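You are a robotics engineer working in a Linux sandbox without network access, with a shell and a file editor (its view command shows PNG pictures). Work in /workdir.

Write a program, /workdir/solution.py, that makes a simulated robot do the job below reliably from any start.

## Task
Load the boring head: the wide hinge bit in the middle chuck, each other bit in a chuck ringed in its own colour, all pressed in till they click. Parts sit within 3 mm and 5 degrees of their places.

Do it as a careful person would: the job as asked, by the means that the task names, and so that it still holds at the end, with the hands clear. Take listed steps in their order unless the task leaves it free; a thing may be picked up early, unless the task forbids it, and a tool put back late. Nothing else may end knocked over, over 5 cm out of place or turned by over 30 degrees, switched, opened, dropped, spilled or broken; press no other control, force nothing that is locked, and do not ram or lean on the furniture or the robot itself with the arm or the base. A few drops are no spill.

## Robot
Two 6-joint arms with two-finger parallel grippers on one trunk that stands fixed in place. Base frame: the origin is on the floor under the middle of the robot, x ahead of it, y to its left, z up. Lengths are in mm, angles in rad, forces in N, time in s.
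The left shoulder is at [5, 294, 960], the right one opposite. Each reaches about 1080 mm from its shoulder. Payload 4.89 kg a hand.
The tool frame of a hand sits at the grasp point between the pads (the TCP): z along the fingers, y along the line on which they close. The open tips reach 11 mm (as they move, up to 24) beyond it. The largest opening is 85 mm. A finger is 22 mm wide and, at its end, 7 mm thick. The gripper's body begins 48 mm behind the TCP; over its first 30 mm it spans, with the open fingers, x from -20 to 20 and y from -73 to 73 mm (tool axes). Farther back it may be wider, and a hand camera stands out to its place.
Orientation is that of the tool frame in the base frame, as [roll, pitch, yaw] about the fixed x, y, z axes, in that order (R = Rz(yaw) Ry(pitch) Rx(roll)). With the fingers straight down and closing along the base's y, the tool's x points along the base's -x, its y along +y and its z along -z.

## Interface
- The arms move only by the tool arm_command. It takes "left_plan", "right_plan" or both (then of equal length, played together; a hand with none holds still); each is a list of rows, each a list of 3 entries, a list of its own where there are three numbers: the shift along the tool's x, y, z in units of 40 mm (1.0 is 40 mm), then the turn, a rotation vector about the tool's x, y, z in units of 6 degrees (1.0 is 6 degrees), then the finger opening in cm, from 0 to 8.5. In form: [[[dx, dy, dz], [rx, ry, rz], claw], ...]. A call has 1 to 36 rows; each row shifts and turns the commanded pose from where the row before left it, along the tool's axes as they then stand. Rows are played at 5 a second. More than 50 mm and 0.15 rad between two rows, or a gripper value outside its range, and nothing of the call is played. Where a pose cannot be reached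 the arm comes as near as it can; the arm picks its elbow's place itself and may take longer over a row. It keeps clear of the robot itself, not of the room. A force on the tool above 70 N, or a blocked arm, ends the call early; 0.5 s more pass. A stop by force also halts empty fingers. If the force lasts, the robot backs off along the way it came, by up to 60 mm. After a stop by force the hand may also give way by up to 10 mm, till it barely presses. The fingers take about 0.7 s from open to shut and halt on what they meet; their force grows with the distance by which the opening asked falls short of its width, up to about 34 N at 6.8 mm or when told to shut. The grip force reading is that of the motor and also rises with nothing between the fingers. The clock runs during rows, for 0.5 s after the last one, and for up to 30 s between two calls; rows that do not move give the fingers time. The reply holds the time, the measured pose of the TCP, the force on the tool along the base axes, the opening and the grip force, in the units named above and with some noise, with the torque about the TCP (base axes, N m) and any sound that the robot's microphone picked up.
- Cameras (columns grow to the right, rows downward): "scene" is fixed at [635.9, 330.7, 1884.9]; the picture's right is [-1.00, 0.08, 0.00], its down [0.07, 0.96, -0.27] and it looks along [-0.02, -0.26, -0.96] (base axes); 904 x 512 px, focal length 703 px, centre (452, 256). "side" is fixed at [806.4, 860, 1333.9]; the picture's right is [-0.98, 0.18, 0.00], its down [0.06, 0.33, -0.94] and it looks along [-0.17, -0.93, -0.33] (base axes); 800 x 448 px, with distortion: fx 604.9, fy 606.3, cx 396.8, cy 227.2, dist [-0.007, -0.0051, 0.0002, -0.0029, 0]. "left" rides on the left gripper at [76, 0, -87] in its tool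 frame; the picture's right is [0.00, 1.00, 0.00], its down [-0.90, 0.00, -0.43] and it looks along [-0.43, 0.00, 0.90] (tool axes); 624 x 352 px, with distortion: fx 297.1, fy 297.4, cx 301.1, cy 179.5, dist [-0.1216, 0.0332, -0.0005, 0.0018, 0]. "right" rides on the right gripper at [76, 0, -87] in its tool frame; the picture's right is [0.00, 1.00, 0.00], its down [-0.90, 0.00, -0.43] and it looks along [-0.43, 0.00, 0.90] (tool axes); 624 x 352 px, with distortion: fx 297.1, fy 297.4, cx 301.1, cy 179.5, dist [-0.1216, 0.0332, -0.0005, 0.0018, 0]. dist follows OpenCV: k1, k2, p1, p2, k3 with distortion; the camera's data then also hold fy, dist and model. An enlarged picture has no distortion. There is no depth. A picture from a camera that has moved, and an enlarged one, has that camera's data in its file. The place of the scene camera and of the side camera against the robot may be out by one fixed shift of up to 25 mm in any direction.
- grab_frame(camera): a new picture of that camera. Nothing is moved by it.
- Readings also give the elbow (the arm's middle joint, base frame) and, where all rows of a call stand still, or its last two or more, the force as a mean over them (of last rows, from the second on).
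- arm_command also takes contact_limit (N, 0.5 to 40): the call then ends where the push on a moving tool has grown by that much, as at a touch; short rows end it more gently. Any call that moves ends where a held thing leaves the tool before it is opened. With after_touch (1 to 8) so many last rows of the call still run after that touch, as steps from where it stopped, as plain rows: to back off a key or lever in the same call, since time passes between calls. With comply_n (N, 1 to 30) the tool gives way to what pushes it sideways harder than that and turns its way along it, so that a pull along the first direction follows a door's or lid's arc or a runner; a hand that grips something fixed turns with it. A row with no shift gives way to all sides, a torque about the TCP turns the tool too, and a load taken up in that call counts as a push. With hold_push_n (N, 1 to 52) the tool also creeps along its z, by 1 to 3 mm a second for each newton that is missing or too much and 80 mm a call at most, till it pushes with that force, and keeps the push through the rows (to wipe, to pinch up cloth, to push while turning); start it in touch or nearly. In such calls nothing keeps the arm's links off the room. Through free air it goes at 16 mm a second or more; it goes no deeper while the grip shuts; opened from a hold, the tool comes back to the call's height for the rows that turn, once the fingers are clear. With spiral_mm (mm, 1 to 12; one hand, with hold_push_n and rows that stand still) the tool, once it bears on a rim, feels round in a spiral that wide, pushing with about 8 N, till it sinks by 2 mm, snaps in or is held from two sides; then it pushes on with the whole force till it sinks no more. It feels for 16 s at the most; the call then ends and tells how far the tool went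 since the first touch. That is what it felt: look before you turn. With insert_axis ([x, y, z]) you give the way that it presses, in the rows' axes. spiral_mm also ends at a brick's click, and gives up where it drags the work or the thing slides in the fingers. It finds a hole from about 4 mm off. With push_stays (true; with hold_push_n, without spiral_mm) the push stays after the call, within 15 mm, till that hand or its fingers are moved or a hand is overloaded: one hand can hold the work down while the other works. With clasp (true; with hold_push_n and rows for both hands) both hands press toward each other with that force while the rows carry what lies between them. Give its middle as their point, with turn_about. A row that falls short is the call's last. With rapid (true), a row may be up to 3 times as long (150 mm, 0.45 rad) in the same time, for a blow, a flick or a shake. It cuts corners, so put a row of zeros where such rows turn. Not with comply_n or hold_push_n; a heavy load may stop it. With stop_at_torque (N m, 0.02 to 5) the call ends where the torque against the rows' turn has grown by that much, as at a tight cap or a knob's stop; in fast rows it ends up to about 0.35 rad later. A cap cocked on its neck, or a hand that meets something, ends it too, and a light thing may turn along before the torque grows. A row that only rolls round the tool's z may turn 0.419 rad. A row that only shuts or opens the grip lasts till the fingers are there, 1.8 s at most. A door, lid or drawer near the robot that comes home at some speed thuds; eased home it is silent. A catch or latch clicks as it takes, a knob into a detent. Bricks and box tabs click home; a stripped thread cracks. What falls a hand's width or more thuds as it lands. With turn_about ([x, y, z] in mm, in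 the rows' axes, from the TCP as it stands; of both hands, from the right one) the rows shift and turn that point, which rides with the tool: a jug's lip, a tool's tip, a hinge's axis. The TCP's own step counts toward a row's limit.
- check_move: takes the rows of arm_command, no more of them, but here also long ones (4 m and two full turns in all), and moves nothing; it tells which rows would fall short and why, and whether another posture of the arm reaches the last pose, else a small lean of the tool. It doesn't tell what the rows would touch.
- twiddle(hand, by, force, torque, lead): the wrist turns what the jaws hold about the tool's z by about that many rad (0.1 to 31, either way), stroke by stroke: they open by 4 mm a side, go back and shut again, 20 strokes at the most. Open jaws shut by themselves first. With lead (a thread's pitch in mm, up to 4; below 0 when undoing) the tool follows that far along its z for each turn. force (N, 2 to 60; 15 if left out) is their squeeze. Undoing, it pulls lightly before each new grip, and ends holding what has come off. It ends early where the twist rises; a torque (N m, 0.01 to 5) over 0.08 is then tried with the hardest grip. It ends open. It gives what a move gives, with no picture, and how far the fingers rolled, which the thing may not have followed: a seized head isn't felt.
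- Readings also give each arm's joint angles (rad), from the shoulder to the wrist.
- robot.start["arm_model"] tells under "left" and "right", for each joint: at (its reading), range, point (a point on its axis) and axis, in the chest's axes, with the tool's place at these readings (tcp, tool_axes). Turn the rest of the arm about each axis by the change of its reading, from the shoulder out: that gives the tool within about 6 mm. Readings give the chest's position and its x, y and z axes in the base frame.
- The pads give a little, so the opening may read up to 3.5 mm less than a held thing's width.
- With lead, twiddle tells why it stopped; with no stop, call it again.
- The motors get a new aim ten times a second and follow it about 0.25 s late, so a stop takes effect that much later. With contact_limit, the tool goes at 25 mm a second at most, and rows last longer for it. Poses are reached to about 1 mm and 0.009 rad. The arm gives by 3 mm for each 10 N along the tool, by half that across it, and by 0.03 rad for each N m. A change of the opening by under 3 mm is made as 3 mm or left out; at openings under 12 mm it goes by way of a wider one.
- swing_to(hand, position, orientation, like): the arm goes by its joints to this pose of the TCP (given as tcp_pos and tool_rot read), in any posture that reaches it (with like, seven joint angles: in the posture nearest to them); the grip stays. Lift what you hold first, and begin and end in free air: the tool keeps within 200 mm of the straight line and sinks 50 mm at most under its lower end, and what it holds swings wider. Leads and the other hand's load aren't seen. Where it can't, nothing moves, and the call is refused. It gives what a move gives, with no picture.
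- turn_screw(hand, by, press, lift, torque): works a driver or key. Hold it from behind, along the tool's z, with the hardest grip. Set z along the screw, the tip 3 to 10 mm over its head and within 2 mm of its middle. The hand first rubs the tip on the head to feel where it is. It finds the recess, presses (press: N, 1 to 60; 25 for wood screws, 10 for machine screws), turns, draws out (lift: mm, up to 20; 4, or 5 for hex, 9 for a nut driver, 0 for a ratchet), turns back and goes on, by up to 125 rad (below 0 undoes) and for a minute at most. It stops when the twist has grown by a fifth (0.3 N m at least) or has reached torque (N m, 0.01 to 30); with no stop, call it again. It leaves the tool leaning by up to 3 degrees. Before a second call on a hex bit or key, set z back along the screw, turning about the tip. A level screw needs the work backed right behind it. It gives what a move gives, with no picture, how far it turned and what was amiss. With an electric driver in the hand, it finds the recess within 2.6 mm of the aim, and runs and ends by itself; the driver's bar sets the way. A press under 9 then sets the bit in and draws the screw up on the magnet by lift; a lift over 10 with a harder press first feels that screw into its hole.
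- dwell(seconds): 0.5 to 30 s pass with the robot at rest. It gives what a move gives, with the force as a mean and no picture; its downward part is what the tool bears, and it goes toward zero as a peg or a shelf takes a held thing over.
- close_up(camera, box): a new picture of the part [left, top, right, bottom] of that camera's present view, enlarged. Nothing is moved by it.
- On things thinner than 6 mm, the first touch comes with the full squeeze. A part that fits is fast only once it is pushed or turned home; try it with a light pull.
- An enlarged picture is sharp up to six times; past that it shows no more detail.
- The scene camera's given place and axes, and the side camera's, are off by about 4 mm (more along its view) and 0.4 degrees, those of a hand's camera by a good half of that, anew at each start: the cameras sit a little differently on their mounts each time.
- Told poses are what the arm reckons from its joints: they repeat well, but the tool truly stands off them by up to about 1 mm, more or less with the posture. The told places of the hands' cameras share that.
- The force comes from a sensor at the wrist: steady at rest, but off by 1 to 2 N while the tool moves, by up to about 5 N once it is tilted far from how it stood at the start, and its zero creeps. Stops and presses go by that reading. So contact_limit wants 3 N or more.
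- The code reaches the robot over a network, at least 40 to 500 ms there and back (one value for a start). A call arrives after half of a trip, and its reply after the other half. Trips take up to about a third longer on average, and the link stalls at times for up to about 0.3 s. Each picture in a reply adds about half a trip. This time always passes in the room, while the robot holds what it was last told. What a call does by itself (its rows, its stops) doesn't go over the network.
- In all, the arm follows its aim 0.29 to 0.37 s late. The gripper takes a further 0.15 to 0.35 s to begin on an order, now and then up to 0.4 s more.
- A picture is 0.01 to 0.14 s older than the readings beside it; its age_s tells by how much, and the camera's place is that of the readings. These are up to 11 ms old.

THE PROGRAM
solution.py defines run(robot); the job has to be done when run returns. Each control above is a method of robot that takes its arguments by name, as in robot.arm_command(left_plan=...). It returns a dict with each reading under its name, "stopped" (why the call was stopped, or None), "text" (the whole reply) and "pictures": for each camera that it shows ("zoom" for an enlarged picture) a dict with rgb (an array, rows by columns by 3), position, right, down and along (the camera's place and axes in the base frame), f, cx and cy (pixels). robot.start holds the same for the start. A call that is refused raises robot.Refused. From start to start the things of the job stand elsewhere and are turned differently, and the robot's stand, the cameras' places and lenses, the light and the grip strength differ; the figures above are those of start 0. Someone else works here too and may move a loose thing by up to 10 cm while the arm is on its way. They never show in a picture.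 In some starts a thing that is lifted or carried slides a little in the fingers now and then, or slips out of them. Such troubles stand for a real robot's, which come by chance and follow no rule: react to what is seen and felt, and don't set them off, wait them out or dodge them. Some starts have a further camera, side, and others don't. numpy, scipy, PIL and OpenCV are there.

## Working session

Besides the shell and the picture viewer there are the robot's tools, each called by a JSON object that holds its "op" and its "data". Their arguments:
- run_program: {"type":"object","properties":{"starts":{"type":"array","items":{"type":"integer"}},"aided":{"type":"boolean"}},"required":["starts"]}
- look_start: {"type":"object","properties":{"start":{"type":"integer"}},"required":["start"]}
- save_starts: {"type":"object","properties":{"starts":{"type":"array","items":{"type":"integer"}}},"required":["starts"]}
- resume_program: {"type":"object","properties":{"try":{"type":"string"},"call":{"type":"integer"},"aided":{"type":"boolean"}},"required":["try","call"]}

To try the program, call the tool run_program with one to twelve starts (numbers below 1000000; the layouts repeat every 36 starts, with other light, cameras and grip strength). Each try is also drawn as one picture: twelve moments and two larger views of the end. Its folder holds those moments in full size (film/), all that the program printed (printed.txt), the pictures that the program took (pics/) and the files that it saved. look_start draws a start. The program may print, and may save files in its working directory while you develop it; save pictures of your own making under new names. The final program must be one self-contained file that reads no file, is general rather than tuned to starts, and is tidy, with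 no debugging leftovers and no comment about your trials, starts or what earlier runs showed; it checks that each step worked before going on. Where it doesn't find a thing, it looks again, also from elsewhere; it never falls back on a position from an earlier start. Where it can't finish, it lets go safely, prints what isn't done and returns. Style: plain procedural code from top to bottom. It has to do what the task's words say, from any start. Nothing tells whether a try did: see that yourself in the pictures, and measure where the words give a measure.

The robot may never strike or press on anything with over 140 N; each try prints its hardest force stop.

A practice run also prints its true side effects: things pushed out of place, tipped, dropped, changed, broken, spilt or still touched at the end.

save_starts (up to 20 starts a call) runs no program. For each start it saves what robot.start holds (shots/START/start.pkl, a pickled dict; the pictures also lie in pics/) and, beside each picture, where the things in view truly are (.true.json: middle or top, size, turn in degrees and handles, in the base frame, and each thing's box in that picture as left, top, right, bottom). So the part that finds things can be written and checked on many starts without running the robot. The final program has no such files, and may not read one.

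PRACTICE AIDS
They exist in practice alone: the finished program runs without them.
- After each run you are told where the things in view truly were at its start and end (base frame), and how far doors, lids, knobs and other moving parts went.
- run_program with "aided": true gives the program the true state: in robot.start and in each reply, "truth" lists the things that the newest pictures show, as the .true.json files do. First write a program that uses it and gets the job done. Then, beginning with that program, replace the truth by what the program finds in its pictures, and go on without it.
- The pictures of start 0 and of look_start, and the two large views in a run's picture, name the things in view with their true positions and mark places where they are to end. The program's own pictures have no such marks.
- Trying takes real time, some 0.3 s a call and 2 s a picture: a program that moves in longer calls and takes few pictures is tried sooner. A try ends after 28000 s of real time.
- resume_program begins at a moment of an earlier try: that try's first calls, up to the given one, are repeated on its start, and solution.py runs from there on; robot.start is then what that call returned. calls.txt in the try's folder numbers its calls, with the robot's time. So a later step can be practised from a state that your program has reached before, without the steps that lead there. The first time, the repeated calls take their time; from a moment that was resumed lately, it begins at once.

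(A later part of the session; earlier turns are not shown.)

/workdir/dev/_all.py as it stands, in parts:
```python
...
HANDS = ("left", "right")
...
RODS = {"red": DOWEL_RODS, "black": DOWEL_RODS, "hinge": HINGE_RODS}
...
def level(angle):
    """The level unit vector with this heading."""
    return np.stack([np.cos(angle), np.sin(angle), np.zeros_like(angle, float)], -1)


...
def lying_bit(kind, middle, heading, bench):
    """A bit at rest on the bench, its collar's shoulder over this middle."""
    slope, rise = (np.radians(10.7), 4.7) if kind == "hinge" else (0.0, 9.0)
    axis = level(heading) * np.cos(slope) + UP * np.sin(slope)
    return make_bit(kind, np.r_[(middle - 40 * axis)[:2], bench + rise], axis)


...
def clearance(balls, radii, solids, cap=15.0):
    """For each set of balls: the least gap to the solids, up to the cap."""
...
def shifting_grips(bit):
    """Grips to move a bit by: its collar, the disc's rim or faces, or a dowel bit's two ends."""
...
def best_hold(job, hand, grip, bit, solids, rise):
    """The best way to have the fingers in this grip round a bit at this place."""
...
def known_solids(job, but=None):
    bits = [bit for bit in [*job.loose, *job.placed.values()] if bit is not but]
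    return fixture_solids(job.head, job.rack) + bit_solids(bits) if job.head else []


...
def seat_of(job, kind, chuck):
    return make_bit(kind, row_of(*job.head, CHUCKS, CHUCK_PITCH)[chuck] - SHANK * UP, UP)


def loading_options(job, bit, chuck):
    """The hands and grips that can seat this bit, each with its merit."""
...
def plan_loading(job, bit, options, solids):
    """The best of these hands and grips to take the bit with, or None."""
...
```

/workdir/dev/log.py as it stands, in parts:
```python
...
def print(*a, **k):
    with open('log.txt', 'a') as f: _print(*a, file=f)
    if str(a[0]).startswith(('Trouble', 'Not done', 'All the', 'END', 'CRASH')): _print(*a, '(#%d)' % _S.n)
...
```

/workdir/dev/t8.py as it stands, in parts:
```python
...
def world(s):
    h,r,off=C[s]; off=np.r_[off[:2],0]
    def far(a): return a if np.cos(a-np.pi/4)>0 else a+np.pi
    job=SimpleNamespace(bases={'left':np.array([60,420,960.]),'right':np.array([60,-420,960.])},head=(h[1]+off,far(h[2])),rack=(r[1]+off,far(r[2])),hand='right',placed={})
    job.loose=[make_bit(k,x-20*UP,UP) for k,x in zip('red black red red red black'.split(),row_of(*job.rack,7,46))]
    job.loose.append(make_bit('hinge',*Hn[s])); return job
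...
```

```bash
cd /workdir; python3 dev/stat.py 30 | cut -c1-220; sed -n '12,30p' runs/030_start113/log.txt | cut -c1-200; grep -v "   lying" runs/030_start113/log.txt | sed -n '/LOAD 0/,/LOAD 3/p' | grep -v "share 0.[0123]" | cut -c1-170 | head -120
```

```text
44 grip 24 F 15 rim 0001000 stops #164 | low  | many [(158, 6, 0.61, [0.0, 0.0, 0.0], 0), (168, 6, 0.76, [0.0, 0.0, 0.0], 0)] | bad 
109 grip 40 F 31 rim 0100010 stops | low [(172, 0.39), (173, 0.4)] | many [(176, 6, 0.69, [0.0, 0.0, 0.0], 0)] | bad 
112 grip 28 F 15 rim 0100000 stops #166 | low  | many [(160, 6, 0.65, [0.0, 0.0, 0.0], 0), (170, 6, 0.76, [0.0, 0.0, 0.0], 0)] | bad 
113 grip 33 F 16 rim 000000000010 stops #22 #253 | low [(174, 0.29), (175, 0.27), (176, 0.23), (177, 0.22), (189, 0.27), (190, 0.28), (191, 0.23), (192, 0.24), (193, 0.1), (194, 0.14), (195, 0.15), (207, 0.28), (208, 0.2
114 grip 28 F 14 rim 0001000 stops | low  | many [(165, 6, 0.74, [0.0, 0.0, 0.0], 0), (171, 46, 0.66, [0.0, 0.0, 0.0], 0)] | bad 
115 grip 44 F 18 rim 1000111 stops | low [(185, 0.0)] | many [(171, 6, 0.76, [0.0, 0.0, 0.0], 0)] | bad 
116 grip 27 F 15 rim 1001000 stops #177 | low [(166, 0.23), (167, 0.23)] | many [(171, 6, 0.62, [0.0, 0.0, 0.0], 0), (181, 6, 0.77, [0.0, 0.0, 0.0], 0)] | bad 
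117 grip 26 F 20 rim 0000001 stops #166 | low  | many [(160, 6, 0.78, [0.0, 0.0, 0.0], 0), (170, 6, 0.8, [0.0, 0.0, 0.0], 0)] | bad 
118 grip 43 F 18 rim 0101001 stops | low  | many [(162, 6, 0.78, [0.0, 0.0, 0.0], 0)] | bad 
269 grip 45 F 15 rim 10000000 stops #178 | low [(157, 0.18), (158, 0.18), (159, 0.08), (160, 0.07), (161, 0.18), (162, 0.2), (163, 0.15), (164, 0.19), (167, 0.1), (189, 0.17), (190, 0.16), (191, 0.07), (192, 0.07)] | man
286 grip 34 F 17 rim 0001000 stops | low [(162, 0.5), (163, 0.47), (164, 0.13)] | many [(167, 6, 0.65, [0.0, 0.0, 0.0], 0)] | bad 
295 grip 33 F 16 rim 0101210 stops | low [(207, 0.16), (208, 0.12), (209, 0.09), (210, 0.09)] | many [(214, 6, 0.76, [0.0, 0.0, 0.0], 0)] | bad 
LOAD 6 call 11 real 42
   #12 t35 r rows 25 at [ 398.9 -448.5 1259.9] az132/t0 err [-0.9  0.9 -0.2] F [ 0.4  0.2 -0.7] w 85.3/0  
   rack #14 [729.6 108.6 929.8] 46.49 share 0.72 xxxxxxo []
RACK (array([729.6, 108.6, 929.8]), np.float64(0.8114150578722846)) [('red', array([634.6,   8.5, 909.8])), ('black', array([666.2,  41.8, 909.8])), ('red', array([697.9,  75.2, 909.8])), ('red', arra
PLAN left w8 axis [-0.5  0.  -0.9] pick az-25/t30 -2.7 total -6.4 
   #16 t45 l rows 23 at [ 603.4   23.7 1022.8] az-25/t30 err [-0.1  0.7 -2. ] F [1.  0.4 0.1] w 47.2/0  
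   fit #17 red share 0.65 foot [634.6   9.6 909.8] moved [0.1 1.1 0. ] turned 0.0 head 0 slope 90.0 
   #18 t48 l rows 6 at [ 607.8   22.5 1017. ] az-25/t30 err [0.1 0.3 0.1] F [0.6 0.  0.2] w 22.4/0  
   #19 t51 l rows 8 at [628.2  12.5 978.6] az-26/t30 err [ 0.1 -0.2  0.7] F [1.2 0.6 0.2] w 22.4/0 contact_limit 
   #20 t53 l rows 0 at [628.2  12.5 978.6] az-26/t30 err  F [1.3 1.  0.1] w 7.6/33  
   #21 t56 l rows 7 at [ 627.7   12.5 1031.8] az-26/t30 err [-0.5  0.   0.2] F [ 1.4  0.3 -1.3] w 7.6/32  
   #22 t59 l rows 16 at [ 868.    94.1 1092.7] az-14/t30 err [-13.5  -4.5   4.1] F [ 0.3  0.2 -1. ] w 0.0/24  heard: thud | stopped in row 13 (left hand): the held thing left the tool
Trouble: the bit is not in the fingers
   #23 t61 l rows 4 at [ 846.3   99.8 1131.3] az-14/t30 err [ 0.1  0.3 -0.4] F [ 0.6  0.1 -0.9] w 0.0/24  
   #24 t67 l rows 25 at [ 400.2  448.3 1262. ] az152/t0 err [ 0.4 -1.1  1.9] F [ 0.1  0.4 -0.7] w 0.0/24  
LOAD 6 call 24 real 97
   rack #26 [729.6 108.6 929.8] 46.44 share 0.69 oxxxxxo []
RACK (array([729.6, 108.6, 929.8]), np.float64(0.8105938849482415)) [('black', array([666.2,  41.9, 909.8])), ('red', array([697.9,  75.2, 909.8])), ('red', array([729.6, 108.6, 909.8])), ('red', arra
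PLAN left w8 axis [-0.5  0.  -0.9] pick az45/t30 -3.2 total -6.2 
LOAD 0 call 143 real 455
   #144 t301 l rows 26 at [ 399.5  449.5 1258.4] az-6/t0 err [-0.3  0.1 -1.7] F [ 0.8 -0.5 -0.4] w 21.6/0  
   fit #146 hinge share 0.72 foot [862.4 245.8 904.8] moved [ 1.2 -0.7  0.3] turned 4.9 head 5 slope 8.8 
   fit #146 hinge share 0.73 foot [862.4 245.8 905.8] moved [ 8.1 -0.8  1.3] turned 4.8 head 5 slope 8.9 
   fit #146 hinge share 0.71 foot [862.5 245.8 906.1] moved [-5.8 -0.8  1.6] turned 4.7 head 5 slope 9.1 
   fit #148 red share 0.66 foot [833.1  84.5 909. ] moved [-2.4  2.3  0.2] turned 2.0 head 82 slope -0.8 
   fit #148 red share 0.65 foot [833.2  84.6 909.9] moved [-1.6  9.3  1. ] turned 2.0 head 82 slope -0.6 
   fit #148 red share 0.66 foot [833.1  84.7 908.9] moved [-3.1 -4.6  0.1] turned 2.0 head 82 slope -0.1 
   fit #149 red share 0.62 foot [833.2  84.7 909. ] moved [-2.2  1.9  0.1] turned 2.0 head 82 slope -0.6 
   fit #149 red share 0.63 foot [833.2  84.6 909.9] moved [-1.4  8.7  1.1] turned 2.4 head 82 slope -1.6 
   fit #149 red share 0.63 foot [833.   84.6 908.8] moved [-3.1 -5.1 -0. ] turned 2.2 head 82 slope -0.2 
PLAN left w8 axis [-1.   0.  -0.3] pick az-89/t15 -9.0 total -15.6 
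   #151 t329 l rows 25 at [ 841.   175.  1024.7] az-89/t16 err [ 0.4  2.1 -0.1] F [-0.5  0.6 -0.2] w 41.6/0  
   fit #152 red share 0.52 foot [832.1  83.8 906.8] moved [-1.  -0.9 -2.1] turned 1.8 head 81 slope 1.4 
   fit #152 red share 0.55 foot [832.3  83.7 904.7] moved [ 0.1  6.  -4.2] turned 3.0 head 81 slope 2.7 
   fit #152 red share 0.54 foot [832.2  84.2 908.3] moved [-1.9 -7.3 -0.6] turned 1.1 head 81 slope -0.8 
   fit #152 red share 0.53 foot [832.2  83.8 906.2] moved [-3.1 -0.7 -2.6] turned 3.5 head 81 slope 2.2 
   fit #152 red share 0.53 foot [832.2  83.7 905.9] moved [-2.4  6.2 -2.9] turned 3.3 head 81 slope 2.0 
   fit #152 red share 0.54 foot [832.2  84.3 908.7] moved [-3.8 -7.1 -0.1] turned 2.6 head 81 slope -0.2 
Trouble: the red bit cannot be taken as planned
   #153 t332 l rows 4 at [ 841.2  187.3 1067.6] az-89/t16 err [ 0.4  0.2 -0.4] F [0.5 0.  0.1] w 41.6/0  
   #154 t338 l rows 24 at [ 400.2  448.6 1261.9] az52/t0 err [ 0.4 -0.8  1.8] F [0.9 0.4 0. ] w 41.6/0  
LOAD 0 call 154 real 531
   rack #156 [729.6 108.5 929.8] 46.47 share 0.93 ooooooo []
RACK (array([729.6, 108.5, 929.8]), np.float64(0.8111047464439128)) []
   fit #159 hinge share 0.72 foot [862.5 245.9 904.9] moved [ 1.2 -0.6  0.4] turned 4.7 head 5 slope 9.1 
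   fit #159 hinge share 0.72 foot [862.3 245.7 905.8] moved [ 8.  -0.8  1.3] turned 5.0 head 5 slope 8.7 
   fit #159 hinge share 0.72 foot [862.5 245.8 905.7] moved [-5.8 -0.7  1.2] turned 4.7 head 5 slope 9.2 
   fit #161 red share 0.66 foot [833.1  84.5 909.2] moved [-2.4  2.3  0.3] turned 2.1 head 82 slope -0.9 
   fit #161 red share 0.67 foot [833.2  84.6 910.1] moved [-1.6  9.3  1.3] turned 2.5 head 82 slope -1.6 
   fit #161 red share 0.65 foot [833.1  84.6 909.3] moved [-3.1 -4.6  0.5] turned 2.2 head 82 slope -0.8 
   fit #162 red share 0.63 foot [833.   84.6 908.4] moved [-2.4  1.8 -0.4] turned 2.0 head 82 slope -0.1 
   fit #162 red share 0.64 foot [833.1  84.6 908.4] moved [-1.6  8.8 -0.4] turned 1.9 head 82 slope -0.2 
   fit #162 red share 0.64 foot [833.1  84.7 908.8] moved [-3. -5. -0.] turned 2.0 head 82 slope 0.2 
Trouble: there is no way to take the red bit
   #164 t358 l rows 4 at [ 400.   448.3 1306.6] az52/t0 err [-0.1 -0.2 -0.3] F [ 0.3  0.6 -0.6] w 41.6/0  
   #165 t360 l rows 7 at [ 399.9  449.2 1260.5] az52/t0 err [ 0.1 -0.2  0.4] F [ 0.4  0.5 -0.4] w 41.6/0  
LOAD 0 call 165 real 585
   rack #167 [729.6 108.6 929.8] 46.48 share 0.93 ooooooo []
RACK (array([729.6, 108.6, 929.8]), np.float64(0.8112488918416231)) []
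   fit #170 hinge share 0.73 foot [862.5 245.7 905.8] moved [ 1.2 -0.9  1.3] turned 4.8 head 5 slope 9.2 
   fit #170 hinge share 0.72 foot [862.5 245.8 905.4] moved [ 8.2 -0.7  0.9] turned 4.7 head 5 slope 9.3 
   fit #170 hinge share 0.71 foot [862.5 245.8 905.6] moved [-5.8 -0.7  1.1] turned 4.7 head 5 slope 9.3 
   fit #172 red share 0.66 foot [833.1  84.6 909.2] moved [-2.4  2.3  0.4] turned 2.1 head 82 slope -0.5 
   fit #172 red share 0.66 foot [833.   84.5 909.1] moved [-1.8  9.3  0.3] turned 2.2 head 82 slope -0.9 
   fit #172 red share 0.66 foot [833.1  84.6 909.1] moved [-3.1 -4.6  0.3] turned 2.0 head 82 slope -0.6 
   fit #173 red share 0.64 foot [833.1  84.6 909. ] moved [-2.3  1.8  0.2] turned 2.0 head 82 slope -0.7 
   fit #173 red share 0.64 foot [833.2  84.6 908.9] moved [-1.5  8.8  0.1] turned 2.0 head 82 slope -0.8 
   fit #173 red share 0.64 foot [833.1  84.6 908.9] moved [-3.  -5.1  0.1] turned 2.0 head 82 slope -0.3 
Trouble: there is no way to take the red bit
   #179 t382 l rows 4 at [ 399.6  449.2 1305. ] az52/t0 err [-0.2  0.1 -0.5] F [ 0.8 -0.3 -0.7] w 41.6/0  
   #180 t385 l rows 7 at [ 400.   449.3 1260.4] az175/t0 err [ 0.2 -0.1  0.3] F [0.4 0.5 0. ] w 41.6/0  
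LOAD 0 call 180 real 641
   rack #182 [729.6 108.5 929.8] 46.46 share 0.93 ooooooo []
RACK (array([729.6, 108.5, 929.8]), np.float64(0.8109132597618238)) []
   fit #185 hinge share 0.72 foot [862.5 245.9 904.9] moved [ 2.2 -0.7  0.4] turned 4.7 head 5 slope 9.2 
   fit #185 hinge share 0.71 foot [862.5 245.8 906. ] moved [-4.8 -0.7  1.5] turned 4.7 head 4 slope 9.0 
   fit #187 red share 0.63 foot [833.2  84.6 909.2] moved [-2.2  1.9  0.4] turned 2.0 head 82 slope -0.7 
   fit #187 red share 0.63 foot [833.1  84.6 909. ] moved [-1.6  8.8  0.1] turned 2.0 head 82 slope -0.8 
   fit #187 red share 0.63 foot [833.   84.7 909.1] moved [-3.1 -5.   0.3] turned 2.1 head 82 slope -0.5 
   fit #188 red share 0.67 foot [833.1  84.5 909.1] moved [-2.4  2.3  0.3] turned 2.3 head 82 slope -1.1 
   fit #188 red share 0.66 foot [833.2  84.6 909.8] moved [-1.6  9.3  1. ] turned 2.1 head 82 slope -1.2 
   fit #188 red share 0.66 foot [833.1  84.7 908.9] moved [-3.2 -4.5  0.1] turned 2.1 head 82 slope 0.0 
Trouble: there is no way to take the red bit
   #197 t412 l rows 4 at [ 400.2  449.2 1305.4] az175/t0 err [-0.1 -0.1  0. ] F [ 0.3  0.  -0.6] w 41.6/0  
   #198 t414 l rows 7 at [ 400.2  449.1 1260.2] az90/t0 err [ 0.4 -0.3  0.1] F [ 0.5  0.2 -0.3] w 41.6/0  
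LOAD 0 call 198 real 712
   rack #200 [729.6 108.5 929.8] 46.47 share 0.92 ooooooo []
RACK (array([729.6, 108.5, 929.8]), np.float64(0.8110368836297936)) []
   fit #203 hinge share 0.72 foot [862.5 245.8 905.4] moved [ 1.2 -0.7  0.9] turned 4.7 head 5 slope 9.3 
   fit #203 hinge share 0.72 foot [862.5 245.8 905.9] moved [ 8.1 -0.7  1.4] turned 4.7 head 4 slope 9.2 
   fit #203 hinge share 0.73 foot [862.4 245.8 905.8] moved [-5.9 -0.7  1.3] turned 4.9 head 5 slope 8.8 
   fit #205 red share 0.64 foot [833.1  84.6 908.7] moved [-2.3  1.9 -0.1] turned 2.0 head 82 slope -0.5 
   fit #205 red share 0.63 foot [833.1  84.6 908.6] moved [-1.6  8.8 -0.2] turned 1.9 head 82 slope -0.6 
   fit #205 red share 0.63 foot [833.1  84.6 908.7] moved [-3.  -5.1 -0.1] turned 1.9 head 82 slope -0.3 
   fit #206 red share 0.66 foot [833.1  84.6 909.7] moved [-2.4  2.4  0.9] turned 2.3 head 82 slope -0.9 
   fit #206 red share 0.66 foot [833.1  84.5 908.8] moved [-1.7  9.3  0. ] turned 2.2 head 82 slope -1.0 
   fit #206 red share 0.66 foot [833.1  84.6 908.8] moved [-3.1 -4.6  0. ] turned 1.9 head 82 slope -0.4 
PLAN left w8 axis [-1.   0.  -0.3] pick az-88/t16 -10.2 total -16.8 
   #215 t443 l rows 24 at [ 840.8  173.2 1026.6] az-88/t16 err [ 0.7 -0.3  1.8] F [ 0.1 -0.3  0.8] w 41.6/0  
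   fit #216 red share 0.58 foot [832.9  83.8 905.9] moved [-0.2 -0.8 -3. ] turned 2.1 head 82 slope 1.7 
   fit #216 red share 0.59 foot [832.8  83.7 905.6] moved [ 0.7  6.  -3.3] turned 2.2 head 82 slope 1.8 
   fit #216 red share 0.58 foot [832.8  83.8 906.2] moved [-1.3 -7.8 -2.6] turned 2.3 head 82 slope 1.9 
   fit #216 red share 0.57 foot [832.8  83.8 906.2] moved [-2.5 -0.7 -2.6] turned 3.0 head 82 slope 2.4 
   fit #216 red share 0.59 foot [832.8  83.7 905.7] moved [-1.7  6.2 -3.2] turned 3.0 head 82 slope 2.3 
   fit #216 red share 0.59 foot [832.9  83.8 905.4] moved [-3.1 -7.6 -3.4] turned 3.4 head 82 slope 2.8 
   #217 t447 l rows 7 at [838.1 154.  971.4] az-79/t13 err [-0.1 -0.2  0.4] F [-0.4  0.8  1.4] w 15.5/0  
   #218 t450 l rows 8 at [840.3 144.1 927.1] az-81/t13 err [ 0.3 -0.3  0. ] F [0.3 0.3 0.8] w 15.5/0 contact_limit 
   #219 t452 l rows 0 at [839.9 144.4 927.5] az-82/t13 err  F [-1.6  1.5  0.7] w 7.6/33  
   #220 t454 l rows 4 at [839.4 144.2 952.2] az-81/t13 err [-0.5 -0.2 -0.3] F [-0.2  0.3 -0.5] w 7.6/33  
   #221 t460 l rows 25 at [ 734.7  -41.  1081.2] az5/t75 err [ 0.3  0.1 -0.4] F [ 2.5  0.  -1.9] w 7.6/32  
   fit #222 red share 0.67 foot [ 753.5  -40.  1020.2] moved [ 0.1 -0.8  0.7] turned 0.3 head 103 slope 89.5 
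   fit #222 red share 0.70 foot [ 753.9  -39.8 1020.3] moved [ 0.5 -0.7  0.8] turned 2.1 head 14 slope 88.0 
   #223 t463 l rows 8 at [ 734.9  -40.2 1050.5] az5/t75 err [ 0.6  0.2 -0.3] F [ 2.4  0.2 -2. ] w 7.6/32 contact_limit 
   #224 t465 l rows 0 at [ 734.9  -40.2 1050.6] az5/t75 err  F [ 2.3  0.  -2.3] w 7.6/32  
   #225 t467 l rows 5 at [ 733.   -40.6 1048.1] az5/t75 err [-1.6 -0.1  8. ] F [ 0.9  0.9 14.6] w 7.6/33  
   #226 t470 l rows 7 at [ 735.9  -40.8 1041.7] az5/t75 err [ 1.5 -0.3 -6.4] F [ 2.2 -1.   1.9] w 7.6/33  
   #227 t472 l rows 1 at [ 735.9  -40.8 1038.3] az5/t75 err [0.  0.3 0.1] F [1.7 0.  2.7] w 7.6/33  
   #228 t473 l rows 1 at [ 735.8  -40.9 1036.6] az5/t75 err [ 0.1 -0.1  0.8] F [2.1 0.  2. ] w 7.6/33  
   #229 t475 l rows 1 at [ 735.8  -40.8 1036.6] az5/t75 err [-0.1 -0.1 -0.9] F [ 2.1 -0.1  2. ] w 7.6/33  
   fit #230 red share 0.69 foot [753.8 -39.5 975.2] moved [ 0.9 -0.5 -0.4] turned 1.1 head -172 slope 88.9 
   #231 t477 l rows 1 at [ 735.3  -41.  1035.4] az5/t75 err [-0.4 -0.2  2.3] F [ 3.1 -0.4  6.3] w 7.6/33  
   #232 t478 l rows 1 at [ 735.1  -40.9 1035.2] az5/t75 err [-0.4  0.2  3.3] F [ 0.9 -0.3 11.9] w 7.6/33  
   #233 t480 l rows 1 at [ 734.4  -40.7 1032.8] az5/t76 err [-0.3  0.3  1.1] F [ 2.2 -0.4 15.5] w 7.6/33  
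   #234 t482 l rows 1 at [ 734.3  -40.5 1028.3] az5/t76 err [-0.1  0.3 -1. ] F [ 1.6 -1.  14.1] w 7.6/32  heard: snap
   #235 t483 l rows 1 at [ 734.5  -40.6 1028.5] az5/t75 err [ 1.4 -0.8 -5.5] F [ 3.4 -1.   3.6] w 7.6/33  
   #236 t486 l rows 0 at [ 734.4  -40.6 1028.5] az5/t76 err  F [ 2.3  0.1 -1.1] w 22.4/0  
   #237 t488 l rows 4 at [ 690.4  -43.3 1038.4] az5/t75 err [-0.6  1.  -1.4] F [ 2.7 -0.3 -1.8] w 22.4/0  
   fit #238 red share 0.69 foot [752.8 -39.5 967.7] moved [-0.2 -0.5  0.9] turned 1.0 head 28 slope 89.0 
LOAD 3 call 238 real 840
```

```bash
cd /workdir; cat > dev/t34.py <<'E'
__name__='x'; exec(open('/workdir/dev/t8.py').read())
LEE=[0.]
_hc=hand_clearance
def hand_clearance(*a): return _hc(*a)+LEE[0]
kind=sys.argv[1]
def one(i):
    rng=np.random.default_rng(i); s=int(rng.integers(36)); job=world(s)
    n=6 if kind=='hinge' else int(rng.integers(5,6)); order=[(0,6),(1,5),(2,4),(3,2),(5,1),(4,0)]
    B=job.loose; job.loose=[]
    for k,c in order[:n]: job.placed[c]=seat_of(job,B[k].kind,c)
    solids=known_solids(job); chuck=3 if kind=='hinge' else 0
    while True:
        al,ac,h=rng.uniform(-170,220),rng.uniform(0,150),rng.uniform(-np.pi,np.pi)
        b=lying_bit(kind,job.head[0]+al*level(job.head[1])+ac*level(job.head[1]+np.pi/2),h,900.)
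        P=[(a,r) for a0,a1,r in RODS[kind] for a in np.linspace(a0+2,a1-2,4)]
        pts=np.array([b.foot+a*b.axis+r*k*level(h+np.pi/2) for a,r in P for k in (-1,0,1)])
        if clearance(pts,0,solids[1:])>0: break
    job.loose=[b]; O=loading_options(job,b,chuck); res=''
    for lee in (0,1.5,3):
        LEE[0]=lee
        p=plan_loading(job,b,O,solids)
        q=p or any(best_hold(job,hd,g,b,solids,25).merit>-np.inf for hd in HANDS for g in shifting_grips(b))
        if q: res='%.1f'%lee; break
    LEE[0]=0
    return i,s,al,ac,np.degrees(h-job.head[1])%360,(job.rack[0]-job.head[0])@level(job.head[1]+np.pi/2),res or 'none',clearance(pts,0,solids[1:])
from multiprocessing import Pool
sys.modules['__main__'].one=one; one.__module__='__main__'
with Pool(2) as p: R=p.map(one,range(int(sys.argv[2])))
import collections; print(collections.Counter(r[6] for r in R))
for r in R:
    if r[6]!='0.0': print('%d s%d al %.0f ac %.0f h %.0f rack %.0f -> %s gap %.0f'%r)
E
time python3 dev/t34.py red 160; time python3 dev/t34.py hinge 160
```

```text
Counter({'0.0': 134, '1.5': 13, 'none': 7, '3.0': 6})
14 s5 al 109 ac 70 h 341 rack 119 -> 1.5 gap 8
17 s26 al -71 ac 91 h 165 rack 116 -> 3.0 gap 1
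21 s10 al -37 ac 66 h 11 rack 110 -> 1.5 gap 7
23 s1 al -8 ac 52 h 158 rack 125 -> 1.5 gap 7
35 s3 al 147 ac 24 h 127 rack 85 -> none gap 1
36 s13 al 171 ac 37 h 186 rack 122 -> 1.5 gap 2
44 s24 al -69 ac 61 h 124 rack 114 -> 1.5 gap 1
51 s13 al 116 ac 63 h 312 rack 122 -> none gap 0
58 s18 al 173 ac 36 h 210 rack 103 -> 1.5 gap 1
59 s28 al 152 ac 18 h 271 rack 115 -> none gap 1
64 s18 al 165 ac 13 h 130 rack 103 -> 3.0 gap 1
67 s28 al -38 ac 57 h 217 rack 115 -> none gap 3
69 s1 al 160 ac 78 h 216 rack 125 -> 1.5 gap 1
71 s34 al -108 ac 51 h 208 rack 117 -> 1.5 gap 6
77 s2 al -135 ac 56 h 60 rack 123 -> 1.5 gap 1
89 s30 al 88 ac 44 h 199 rack 103 -> none gap 3
90 s23 al 155 ac 9 h 104 rack 78 -> none gap 0
91 s26 al 178 ac 60 h 342 rack 116 -> 3.0 gap 6
98 s12 al 162 ac 11 h 240 rack 124 -> 1.5 gap 1
103 s19 al 164 ac 16 h 239 rack 133 -> 1.5 gap 1
114 s5 al -115 ac 65 h 28 rack 119 -> 3.0 gap 6
130 s26 al 62 ac 51 h 203 rack 116 -> 3.0 gap 7
131 s16 al 64 ac 80 h 189 rack 127 -> 1.5 gap 6
133 s18 al 30 ac 54 h 342 rack 103 -> none gap 6
134 s28 al 65 ac 54 h 149 rack 115 -> 3.0 gap 4
136 s35 al -143 ac 17 h 269 rack 132 -> 1.5 gap 0
Counter({'0.0': 156, 'none': 3, '3.0': 1})
0 s30 al 148 ac 0 h 84 rack 103 -> none gap 0
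37 s5 al 158 ac 17 h 266 rack 119 -> 3.0 gap 3
58 s18 al 173 ac 36 h 210 rack 103 -> none gap 4
59 s28 al 152 ac 18 h 271 rack 115 -> none gap 2
real	0m38.972s
user	1m11.877s
sys	0m1.184s

real	0m47.926s
user	1m26.096s
sys	0m2.027s
```

```bash
cd /workdir; grep -v "   lying" runs/030_start269/log.txt | sed -n '/LOAD 3/,$p' | grep -v "share 0.[0123]" | cut -c1-170 | head -60; grep -v "   lying" runs/030_start295/log.txt | sed -n '/LOAD 3/,$p' | grep -v "share 0.[0123]" | cut -c1-170 | head -12; grep -n "^LOAD" runs/030_start295/log.txt
```

```text
LOAD 3 call 151 real 498
   #152 t304 r rows 21 at [ 399.5 -449.2 1259.6] az138/t0 err [-0.5  0.1 -0.3] F [ 0.5  0.1 -0.9] w 22.3/0  
   rack #154 [696.9 -14.6 930.3] 44.28 share 0.96 ooooooo []
RACK (array([696.9, -14.6, 930.3]), np.float64(0.7728456646788767)) []
   #165 t329 r rows 23 at [ 663.5  -35.3 1118.2] az21/t15 err [-0.7  0.5  0.3] F [0.1 0.1 0. ] w 85.1/0  
   fit #168 hinge share 0.70 foot [887.2 163.3 906.6] moved [-3.9  3.5  1.6] turned 9.9 head -92 slope 10.4 
   fit #168 hinge share 0.70 foot [888.8 164.4 905.2] moved [-3.7 -2.3  0.2] turned 10.2 head -92 slope 10.1 
   #169 t340 r rows 23 at [ 397.7 -447.2 1259.6] az141/t0 err [-2.3  2.1 -0.3] F [ 0.3  0.  -0.3] w 85.1/0  
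PLAN left w12 axis [ 0. -1.  0.] pick az-35/t18 -2.9 total -15.9 to [868.9 197.  905. ] h-120
   #171 t356 l rows 26 at [ 862.6  114.1 1022.6] az-34/t18 err [-0.4  0.7 -2.7] F [-1.5 -0.6  0.8] w 51.3/0  
   fit #172 hinge share 0.73 foot [887.4 161.6 904.2] moved [-1.4 -2.9 -1. ] turned 1.1 head -93 slope 10.7 
   fit #172 hinge share 0.73 foot [887.4 161.6 904.2] moved [-1.2  4.2 -1. ] turned 0.8 head -92 slope 10.5 
   fit #172 hinge share 0.74 foot [887.3 161.5 904.5] moved [ 3.5  3.2 -0.5] turned 2.7 head -93 slope 11.1 
   fit #172 hinge share 0.73 foot [887.6 161.6 904.1] moved [ 3.9 -3.8 -0.9] turned 2.4 head -92 slope 10.7 
   fit #172 hinge share 0.74 foot [887.1 161.5 904.8] moved [ 3.3 10.1 -0.2] turned 2.9 head -93 slope 11.3 
   #173 t361 l rows 7 at [869.3 106.5 992.7] az-38/t19 err [0.1 0.2 0.2] F [-1.2 -2.   0.4] w 26.5/0  
   #174 t364 l rows 8 at [880.9  97.2 950.4] az-37/t19 err [ 0.3 -0.1  0.5] F [-1.8 -1.4 -0.2] w 26.5/0 contact_limit 
   #175 t366 l rows 0 at [880.8  97.1 950.5] az-37/t19 err  F [-1.9 -1.4  0.4] w 12.0/45  
   #176 t368 l rows 4 at [880.9  97.5 975.6] az-37/t19 err [0.1 0.4 0.1] F [-1.1 -2.  -0.5] w 12.0/45  
   #177 t370 l rows 10 at [837.2 140.  975.5] az-84/t13 err [-0.1 -0.3 -0. ] F [-0.3 -1.3 -1. ] w 12.0/45  
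   #178 t374 l rows 17 at [837.5 140.8 950.5] az-82/t13 err [0.2 0.5 8. ] F [-0.4 -0.8  0.3] w 12.0/45 contact_limit stopped in row 15 (left hand): the force on the tool 
   #179 t376 l rows 0 at [837.5 140.8 950.6] az-82/t13 err  F [-0.2 -1.   0.4] w 26.0/0  
   #180 t378 l rows 4 at [835.9 151.1 994.9] az-82/t13 err [-0.3  0.4  0.4] F [-0.8 -0.7 -0.4] w 26.0/0  
PLAN left w35 axis [-0.6  0.  -0.8] pick az60/t39 -5.0 total -9.8 
   #181 t384 l rows 22 at [ 794.3   69.  1013.4] az60/t39 err [ 0.2  0.5 -0.3] F [-1.2  0.6 -0.5] w 74.1/0  
   fit #182 hinge share 0.80 foot [872.1 197.9 905.2] moved [0.4 0.2 0.2] turned 3.5 head -110 slope 10.4 
   fit #182 hinge share 0.79 foot [872.4 198.3 904.5] moved [-2.2 -5.8 -0.5] turned 3.5 head -110 slope 10.0 
   fit #182 hinge share 0.80 foot [872.1 197.9 905.3] moved [3.3 6.5 0.3] turned 3.5 head -110 slope 10.4 
Trouble: the hinge bit cannot be taken as planned
   #183 t388 l rows 4 at [ 779.3   43.7 1048.1] az59/t39 err [-0.7 -0.8 -0.2] F [-1.6  0.1  0.2] w 74.1/0  
   #184 t394 l rows 27 at [ 401.2  450.  1261.1] az119/t0 err [1.2 0.5 1.2] F [-0.1 -0.8 -0.9] w 74.1/0  
LOAD 3 call 184 real 663
   rack #186 [697.  -14.6 930.3] 44.27 share 0.95 ooooooo []
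RACK (array([697. , -14.6, 930.3]), np.float64(0.772686167822573)) []
   fit #193 hinge share 0.78 foot [873.  197.1 905.3] moved [-1.7 -2.8  0.2] turned 2.7 head -111 slope 9.9 
   fit #193 hinge share 0.78 foot [873.2 197.1 906.3] moved [0.6 3.8 1.3] turned 3.1 head -111 slope 9.3 
PLAN left w35 axis [-0.8  0.  -0.6] pick az73/t30 -5.5 total -10.3 
   #194 t412 l rows 27 at [ 825.    75.4 1025.7] az73/t30 err [1.1 1.  1.5] F [-1.8  1.1  0. ] w 74.1/0  
   fit #195 hinge share 0.76 foot [872.1 197.6 905.1] moved [-0.9  0.5 -0.1] turned 0.1 head -111 slope 9.9 
   fit #195 hinge share 0.75 foot [872.1 197.7 904.8] moved [-3.4 -6.  -0.4] turned 0.3 head -111 slope 10.2 
   fit #195 hinge share 0.75 foot [872.  197.5 905.4] moved [1.4 7.  0.2] turned 0.2 head -110 slope 10.1 
   fit #195 hinge share 0.77 foot [872.1 197.6 905.1] moved [-1.5 -0.9  0.1] turned 2.6 head -111 slope 10.0 
   fit #195 hinge share 0.76 foot [872.1 197.5 905.2] moved [0.6 5.6 0.2] turned 2.6 head -111 slope 10.1 
   #196 t417 l rows 8 at [839.5 103.4 967.5] az74/t30 err [ 0.6  0.1 -0.4] F [-1.   0.7  0.1] w 49.2/0  
   #197 t420 l rows 8 at [844.7 125.4 929.2] az74/t30 err [-0.6  0.5  0.2] F [-1.4  0.3 -0.9] w 49.2/0 contact_limit 
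   #198 t422 l rows 0 at [844.7 125.5 929.3] az74/t30 err  F [-2.  -0.1  0. ] w 34.5/45  
   #199 t424 l rows 4 at [845.  125.6 953.9] az74/t30 err [ 0.3  0.1 -0.4] F [-0.6  0.2 -2. ] w 34.5/44  
   #200 t432 l rows 34 at [ 776.7  -84.7 1100.2] az30/t50 err [-0.3 -0.5 -0.4] F [-2.  -0.4 -0.5] w 34.5/45  
   fit #201 hinge share 0.63 foot [ 786.4  -79.8 1020.4] moved [ 0.7 -1.1  0.3] turned 0.0 head -165 slope 89.6 
   fit #201 hinge share 0.71 foot [ 787.8  -78.2 1019.8] moved [ 2.1  0.5 -0.2] turned 0.7 head -87 slope 89.4 
   #202 t435 l rows 8 at [ 776.1  -82.9 1070.5] az30/t50 err [-0.3  0.2  0.3] F [-2.1 -0.2 -1. ] w 34.5/45 contact_limit 
   #203 t437 l rows 0 at [ 776.1  -82.9 1070.5] az30/t50 err  F [-2.  -0.1 -1.1] w 34.5/45  
   #204 t439 l rows 5 at [ 776.   -84.  1061.1] az30/t50 err [-0.1 -1.1  1.1] F [-1.3 -1.   0.6] w 34.5/45  
   #205 t441 l rows 1 at [ 775.7  -84.  1059.4] az30/t50 err [-0.5  0.3  1.8] F [-2.1 -0.6  3.6] w 34.5/45  
   #206 t442 l rows 1 at [ 775.8  -84.  1053.6] az30/t50 err [ 0.1  0.2 -2.3] F [-0.9 -0.1  2. ] w 34.5/45  
   #207 t444 l rows 1 at [ 775.8  -84.  1053.6] az30/t50 err [ 0.4 -0.4  0.5] F [-1.2  0.4  1.9] w 34.5/45  
   fit #208 hinge share 0.69 foot [786.6 -77.6 973.4] moved [ 1.1  0.8 -0.3] turned 0.6 head -48 slope 89.4 
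   #209 t446 l rows 0 at [ 775.5  -83.4 1052.7] az30/t50 err  F [-2.2 -0.8  0.4] w 49.2/0  
   #210 t448 l rows 5 at [ 775.7  -83.2 1089.5] az30/t50 err [ 0.2  0.2 -0.1] F [-2.1 -0.9 -0.9] w 49.2/0  
   #211 t450 l rows 0 at [ 775.7  -83.2 1089.4] az30/t50 err  F [-2.  -1.1 -0.9] w 13.1/0  
LOAD 3 call 201 real 673
   #202 t394 l rows 25 at [ 399.9  449.3 1261.3] az144/t0 err [ 0.  -0.1  1.3] F [-0.5  0.5  0.9] w 21.4/0  
   rack #204 [782.6 185.4 930.2] 46.22 share 0.94 ooooooo []
RACK (array([782.6, 185.4, 930.2]), np.float64(0.8067510740525282)) []
   fit #211 hinge share 0.80 foot [849.4 401.6 905.2] moved [1.8 2.3 0.3] turned 0.6 head -67 slope 10.5 
   fit #211 hinge share 0.80 foot [849.3 401.8 904.8] moved [ 4.6 -3.9 -0.2] turned 0.7 head -67 slope 10.3 
   fit #211 hinge share 0.41 foot [852.5 394.3 906.8] moved [2.  1.4 1.8] turned 2.5 head -66 slope 8.2 
PLAN left w35 axis [-0.9  0.  -0.5] pick az98/t20 -5.6 total -11.8 
PLAN left w35 axis [-1.   0.  -0.1] pick az-47/t6 -3.4 total -15.7 to [721.6 337.2 904.9] h80
   #213 t424 l rows 24 at [ 877.9  298.2 1026.4] az98/t20 err [0.2 0.2 1.2] F [-0.9 -0.2  1. ] w 74.9/0  
   fit #214 hinge share 0.76 foot [847.  401.2 903.4] moved [-2.4 -0.6 -1.4] turned 0.5 head -66 slope 10.8 
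   fit #214 hinge share 0.76 foot [846.9 401.2 903.7] moved [ 0.3 -7.1 -1.1] turned 0.6 head -66 slope 10.9 
12:LOAD 6 call 11 real 47
41:LOAD 5 call 38 real 134
68:LOAD 4 call 62 real 209
94:LOAD 2 call 85 real 278
122:LOAD 1 call 110 real 353
190:LOAD 0 call 174 real 593
220:LOAD 3 call 201 real 673
```

```bash
cd /workdir && ls && ls src dev && cat dev/build.sh && wc -l src/*.py && cat src/10_head.py
```

```text
__pycache__
dev
pics
runs
shots
solution.py
src
start0
dev:
_all.py
a.txt
b.txt
base.py
build.sh
coarse.pkl
e1.py
e2.py
e3.py
e4.py
e5.py
e6.py
exp.sh
hinge.pkl
inject.py
lib.py
list.py
list.txt
log.py
m.jpg
m2.jpg
m3.jpg
mont.py
more.pkl
o_ga.png
o_gb.png
o_gb12.png
o_gb30.png
o_gb50.png
p1.png
p2.png
p3_904.png
p3_957.png
p4.png
sheet0.jpg
sheet1.jpg
sheet2.jpg
sheet2.py
sheet3.jpg
sheet4.jpg
sheet5.jpg
src_v20
src_v22
stat.py
sub.py
t1.py
t10.py
t11.py
t12.py
t13.py
t14.py
t15.py
t16.py
t17.py
t18.py
t19.py
t2.py
t20.py
t21.py
t22.py
t23.py
t24.py
t25.py
t26.py
t27.py
t28.py
t29.py
t3.py
t30.py
t30.txt
t31.py
t32.py
t33.py
t34.py
t4.py
t5.py
t6.py
t7.py
t8.py
t9.py
t9_0.txt
t9_18.txt
t9_27.txt
t9_9.txt
t9_a.txt
t9_b.txt

src:
10_head.py
20_plan.py
30_vision.py
35_fit.py
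50_move.py
60_job.py
#!/bin/bash
cd /workdir; cat src/*.py > solution.py; [ "$1" = final ] || cat dev/log.py >> solution.py; [ "$1" = inject ] && cat dev/inject.py >> solution.py; python3 -m py_compile solution.py && wc -l solution.py
  206 src/10_head.py
  182 src/20_plan.py
  133 src/30_vision.py
  274 src/35_fit.py
  154 src/50_move.py
  406 src/60_job.py
 1355 total
"""Load the boring head: the hinge bit in the middle chuck, each dowel bit in a chuck of its colour.

Lengths are in mm, angles in rad unless they pass through np.radians. A pose is (position, rotation
matrix). A bit has a kind, a foot (the end of its shank) and an axis (the way from there to its tip).
The head and the rack are each (middle of the top, heading of the row).
"""
from types import SimpleNamespace

import cv2
import numpy as np
from scipy import ndimage
from scipy.spatial.transform import Rotation

UP = np.array([0.0, 0.0, 1.0])
HANDS = ("left", "right")

# The parts. A bit is a stack of rods (from, to, radius); its profile is (distance from the foot, radius).
BENCH_GUESS = 900.0
CHUCKS, CHUCK_PITCH, CHUCK_HEIGHT, CHUCK_LENGTH = 7, 32.0, 87.0, 32.0
SLOTS, SLOT_PITCH, RACK_HEIGHT = 7, 46.0, 30.0
SHANK, BORE, DETENT = 20.0, 5.0, 7.0
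DOWEL_RODS = [(0, 20, 5), (20, 40, 9), (40, 79, 4)]
HINGE_RODS = [(0, 20, 5), (20, 40, 9), (40, 66, 5), (66, 78, 17.5)]
RODS = {"red": DOWEL_RODS, "black": DOWEL_RODS, "hinge": HINGE_RODS}
STEM = [(0, 0), (0, 4), (1, 5), (20, 5), (20, 8), (21, 9), (38.5, 9), (40, 7.5)]
DOWEL = np.array(STEM + [(40, 3.5), (75, 3.5), (76, 4.2), (78, 4.2), (79, 3), (79, 0)])
HINGE = np.array(STEM + [(40, 5), (66, 5), (66, 16.5), (67, 17.5), (77, 17.5), (78, 16.5), (78, 0)])
SHAPE = {"red": DOWEL, "black": DOWEL, "hinge": HINGE}

# The arms: TCP to wrist centre, the wrist's link, its sideways offset, the stretched arm, the last joint.
WRIST, WRIST_LINK, WRIST_OFFSET, STRETCH, ROLL_LIMIT = 241.9, 100.0, 134.0, 813.0, 3.0
WIDEST = 85.0

# A bit may slide this far out of the fingers, so it is carried this high over the rack and the chucks.
SLIDE, HOVER = 25.0, 33.0

# A shank feels for its bore by dips this long, at these spots (along the hand's view, across it).
DIP = 10.5
TAPS = np.array(sorted(((1.45 * (along + across % 2 / 2), 1.25 * across) for along in range(-5, 6) for across in range(-3, 4)),
                       key=lambda spot: np.hypot(spot[0], 1.6 * spot[1]))[:35])

# Edges are sought at these distances across an expected outline; a bit counts as seen if this share of it finds one.
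LEAST_SHARE = 0.42
EDGE_STEP = 0.125
EDGE_OFFSETS = np.arange(-112, 113) * EDGE_STEP


# ---------------------------------------------------------------- geometry

def length(v):
    return np.linalg.norm(v, axis=-1)


def unit(v):
    return v / np.maximum(length(v), 1e-9)[..., None]


def level(angle):
    """The level unit vector with this heading."""
    return np.stack([np.cos(angle), np.sin(angle), np.zeros_like(angle, float)], -1)


def heading_of(v):
    return np.arctan2(v[..., 1], v[..., 0])


def turn(vector):
    return Rotation.from_rotvec(vector).as_matrix()


def turn_onto(start, end):
    """The least turn that takes one unit vector onto another."""
    normal = np.cross(start, end)
    return turn(unit(normal) * np.arctan2(length(normal), start @ end))


def row_of(middle, heading, count, pitch):
    return middle + np.outer((np.arange(count) - (count - 1) / 2) * pitch, level(heading))


def tip_reach(opening):
    """How far the finger tips stand beyond the TCP at this opening."""
    return np.sqrt(57.15 ** 2 - (opening / 2 - 5.5) ** 2) - 32.75


def radius_at(kind, along):
    return np.interp(along, *SHAPE[kind].T, left=0, right=0)


def make_bit(kind, foot, axis):
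    return SimpleNamespace(kind=kind, foot=foot, axis=axis)


def stands(bit):
    return bit.axis[2] > 0.7


def ends_of(bit):
    return bit.foot + np.outer((0, 78), bit.axis)


def lying_bit(kind, middle, heading, bench):
    """A bit at rest on the bench, its collar's shoulder over this middle."""
    slope, rise = (np.radians(10.7), 4.7) if kind == "hinge" else (0.0, 9.0)
    axis = level(heading) * np.cos(slope) + UP * np.sin(slope)
    return make_bit(kind, np.r_[(middle - 40 * axis)[:2], bench + rise], axis)


# ---------------------------------------------------------------- solids: (middle, axes, half size, round)

def block(top, heading, *size):
    return top - size[2] / 2 * UP, turn(heading * UP), np.array(size) / 2, False


def rod(foot, axis, start, end, radius):
    return foot + (start + end) / 2 * axis, turn_onto(UP, axis), np.array([radius, radius, (end - start) / 2]), True


def bit_solids(bits):
    return [rod(bit.foot, bit.axis, *part) for bit in bits for part in RODS[bit.kind]]


def fixture_solids(head, rack):
    middle, heading = head
    solids = [block(middle - (CHUCK_HEIGHT + 1) * UP, heading, 3000, 3000, 300),
              block(middle - 79 * UP, heading, 320, 48, 50), block(middle - CHUCK_LENGTH * UP, heading, 240, 52, 90)]
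    solids += [block(end - 29 * UP, heading, 16, 60, 90) for end in row_of(middle, heading, 2, 250)]
    solids += [rod(chuck, UP, -60, 0, 11.5) for chuck in row_of(*head, CHUCKS, CHUCK_PITCH)]
    return solids + ([block(*rack, 330, 50, 60)] if rack else [])


def clearance(balls, radii, solids, cap=15.0):
    """For each set of balls: the least gap to the solids, up to the cap."""
    middles, radii = balls.reshape(-1, 3), np.broadcast_to(radii, balls.shape[:-1]).ravel()
    gaps, bottoms = np.full(len(middles), cap), middles[:, 2] - radii - cap
    for middle, axes, half, is_round in solids:
        extent = np.abs(axes) @ half
        near = np.flatnonzero(bottoms < middle[2] + extent[2])
        near = near[np.abs(middles[near, 0] - middle[0]) < extent[0] + radii[near] + cap]
        out = np.abs((middles[near] - middle) @ axes)
        if is_round:
            out[:, 0], out[:, 1] = length(out[:, :2]), -1e3
        out -= half
        gaps[near] = np.minimum(gaps[near], length(np.maximum(out, 0)) + np.minimum(out.max(1), 0) - radii[near])
    return gaps.reshape(balls.shape[:-1]).min(-1)


def rests_on(bit, solids):
    """Whether a bit has one of these solids right under its collar and lies in none by more than a bolt's head."""
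    under = bit.foot + 30 * bit.axis - (33 if stands(bit) else 13) * UP
    return clearance(under[None], 0, solids) < 0 < clearance(bit.foot + np.outer(np.arange(3, 79, 15), bit.axis), -5, solids)


# ---------------------------------------------------------------- the arms

def posture(job, hand, positions, ways):
    """For a tool that points these ways: its x at zero roll, the wrist's joints, and the reach to spare."""
    side = 1 if hand == "right" else -1
    centres = positions - WRIST * ways
    spans = centres - job.bases[hand]
    normals = level(heading_of(spans) + np.pi / 2 - side * np.arcsin(np.minimum(WRIST_OFFSET / length(spans[:, :2]), 1)))
    backs = unit(np.cross(normals, ways))
    second = centres + WRIST_LINK * backs
    first = second - side * WRIST_OFFSET * normals
    spare = np.minimum(STRETCH - length(first - job.bases[hand]), 400 * (0.93 - np.abs((ways * normals).sum(-1))))
    return backs, np.stack([first, second], 1), spare


def roll_of(backs, axes):
    return np.arctan2((np.cross(backs, axes[..., 0]) * axes[..., 2]).sum(-1), (backs * axes[..., 0]).sum(-1))


def reach_to_spare(job, hand, positions, axes):
    """Roughly how many mm each pose is short of the limits of the arm."""
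    backs, _, spare = posture(job, hand, positions, axes[..., 2])
    return np.minimum(spare, 150 * (ROLL_LIMIT - np.abs(roll_of(backs, axes))))


def within_reach(job, hand, pose):
    """The pose, drawn toward the shoulder if the arm is too short for it."""
    short = max(10 - reach_to_spare(job, hand, pose[0][None], pose[1][None])[0], 0)
    return pose[0] + short * unit((job.bases[hand] - pose[0]) * (1, 1, 0)), pose[1]


def hand_balls(opening):
    """Balls (x, y, z, radius) in the tool frame that outline the fingers, body, camera and wrist."""
    tip, face = tip_reach(opening), opening / 2
    half = [(x, face + out, tip - back, 0) for back in (0, 3, 7, 13, 19, 25, 31, 37)
            for x in np.linspace(-1, 1, 5) * (11 if back else 8.5) for out in (0, 13 if back > 6 else 7.5)]
    half += [(x, face + out, tip - back, 0) for x in (-15, -5, 5, 15) for out, back in ((20, 38), (34, 42), (34, 55))]
    half += [(x, 12 + part * (face - 2), part * (tip + 12) - 52, 2) for x in (-18, 0, 18) for part in (0, 0.5, 1)]
    half += [(0, 18, -68, 22), (0, 38, -68, 22), (0, min(face + 24, 56), -62, 20)]
    body = [(0, 0, z, 48) for z in range(-115, -300, -35)] + [(-42, 0, -103, 27), (79, 0, -100, 30), (55, 0, -118, 20)]
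    return np.vstack([half, np.array(half) * (1, -1, 1, 1), body])


def held_balls(held, slide):
    """Balls that enclose a bit given in the tool frame, even if it slides this far out of the fingers."""
    return np.array([np.r_[held.foot + along * held.axis, radius] for start, end, radius in RODS[held.kind]
                     for along in np.linspace(start + 4 - slide, end - 4, 6)])


def hand_clearance(job, hand, positions, axes, balls, solids):
    joints = posture(job, hand, positions, axes[..., 2])[1]
    placed = positions[:, None] + balls[:, :3] @ axes.transpose(0, 2, 1)
    return clearance(np.concatenate([placed, joints], 1), np.r_[balls[:, 3], 65, 65], solids)
```

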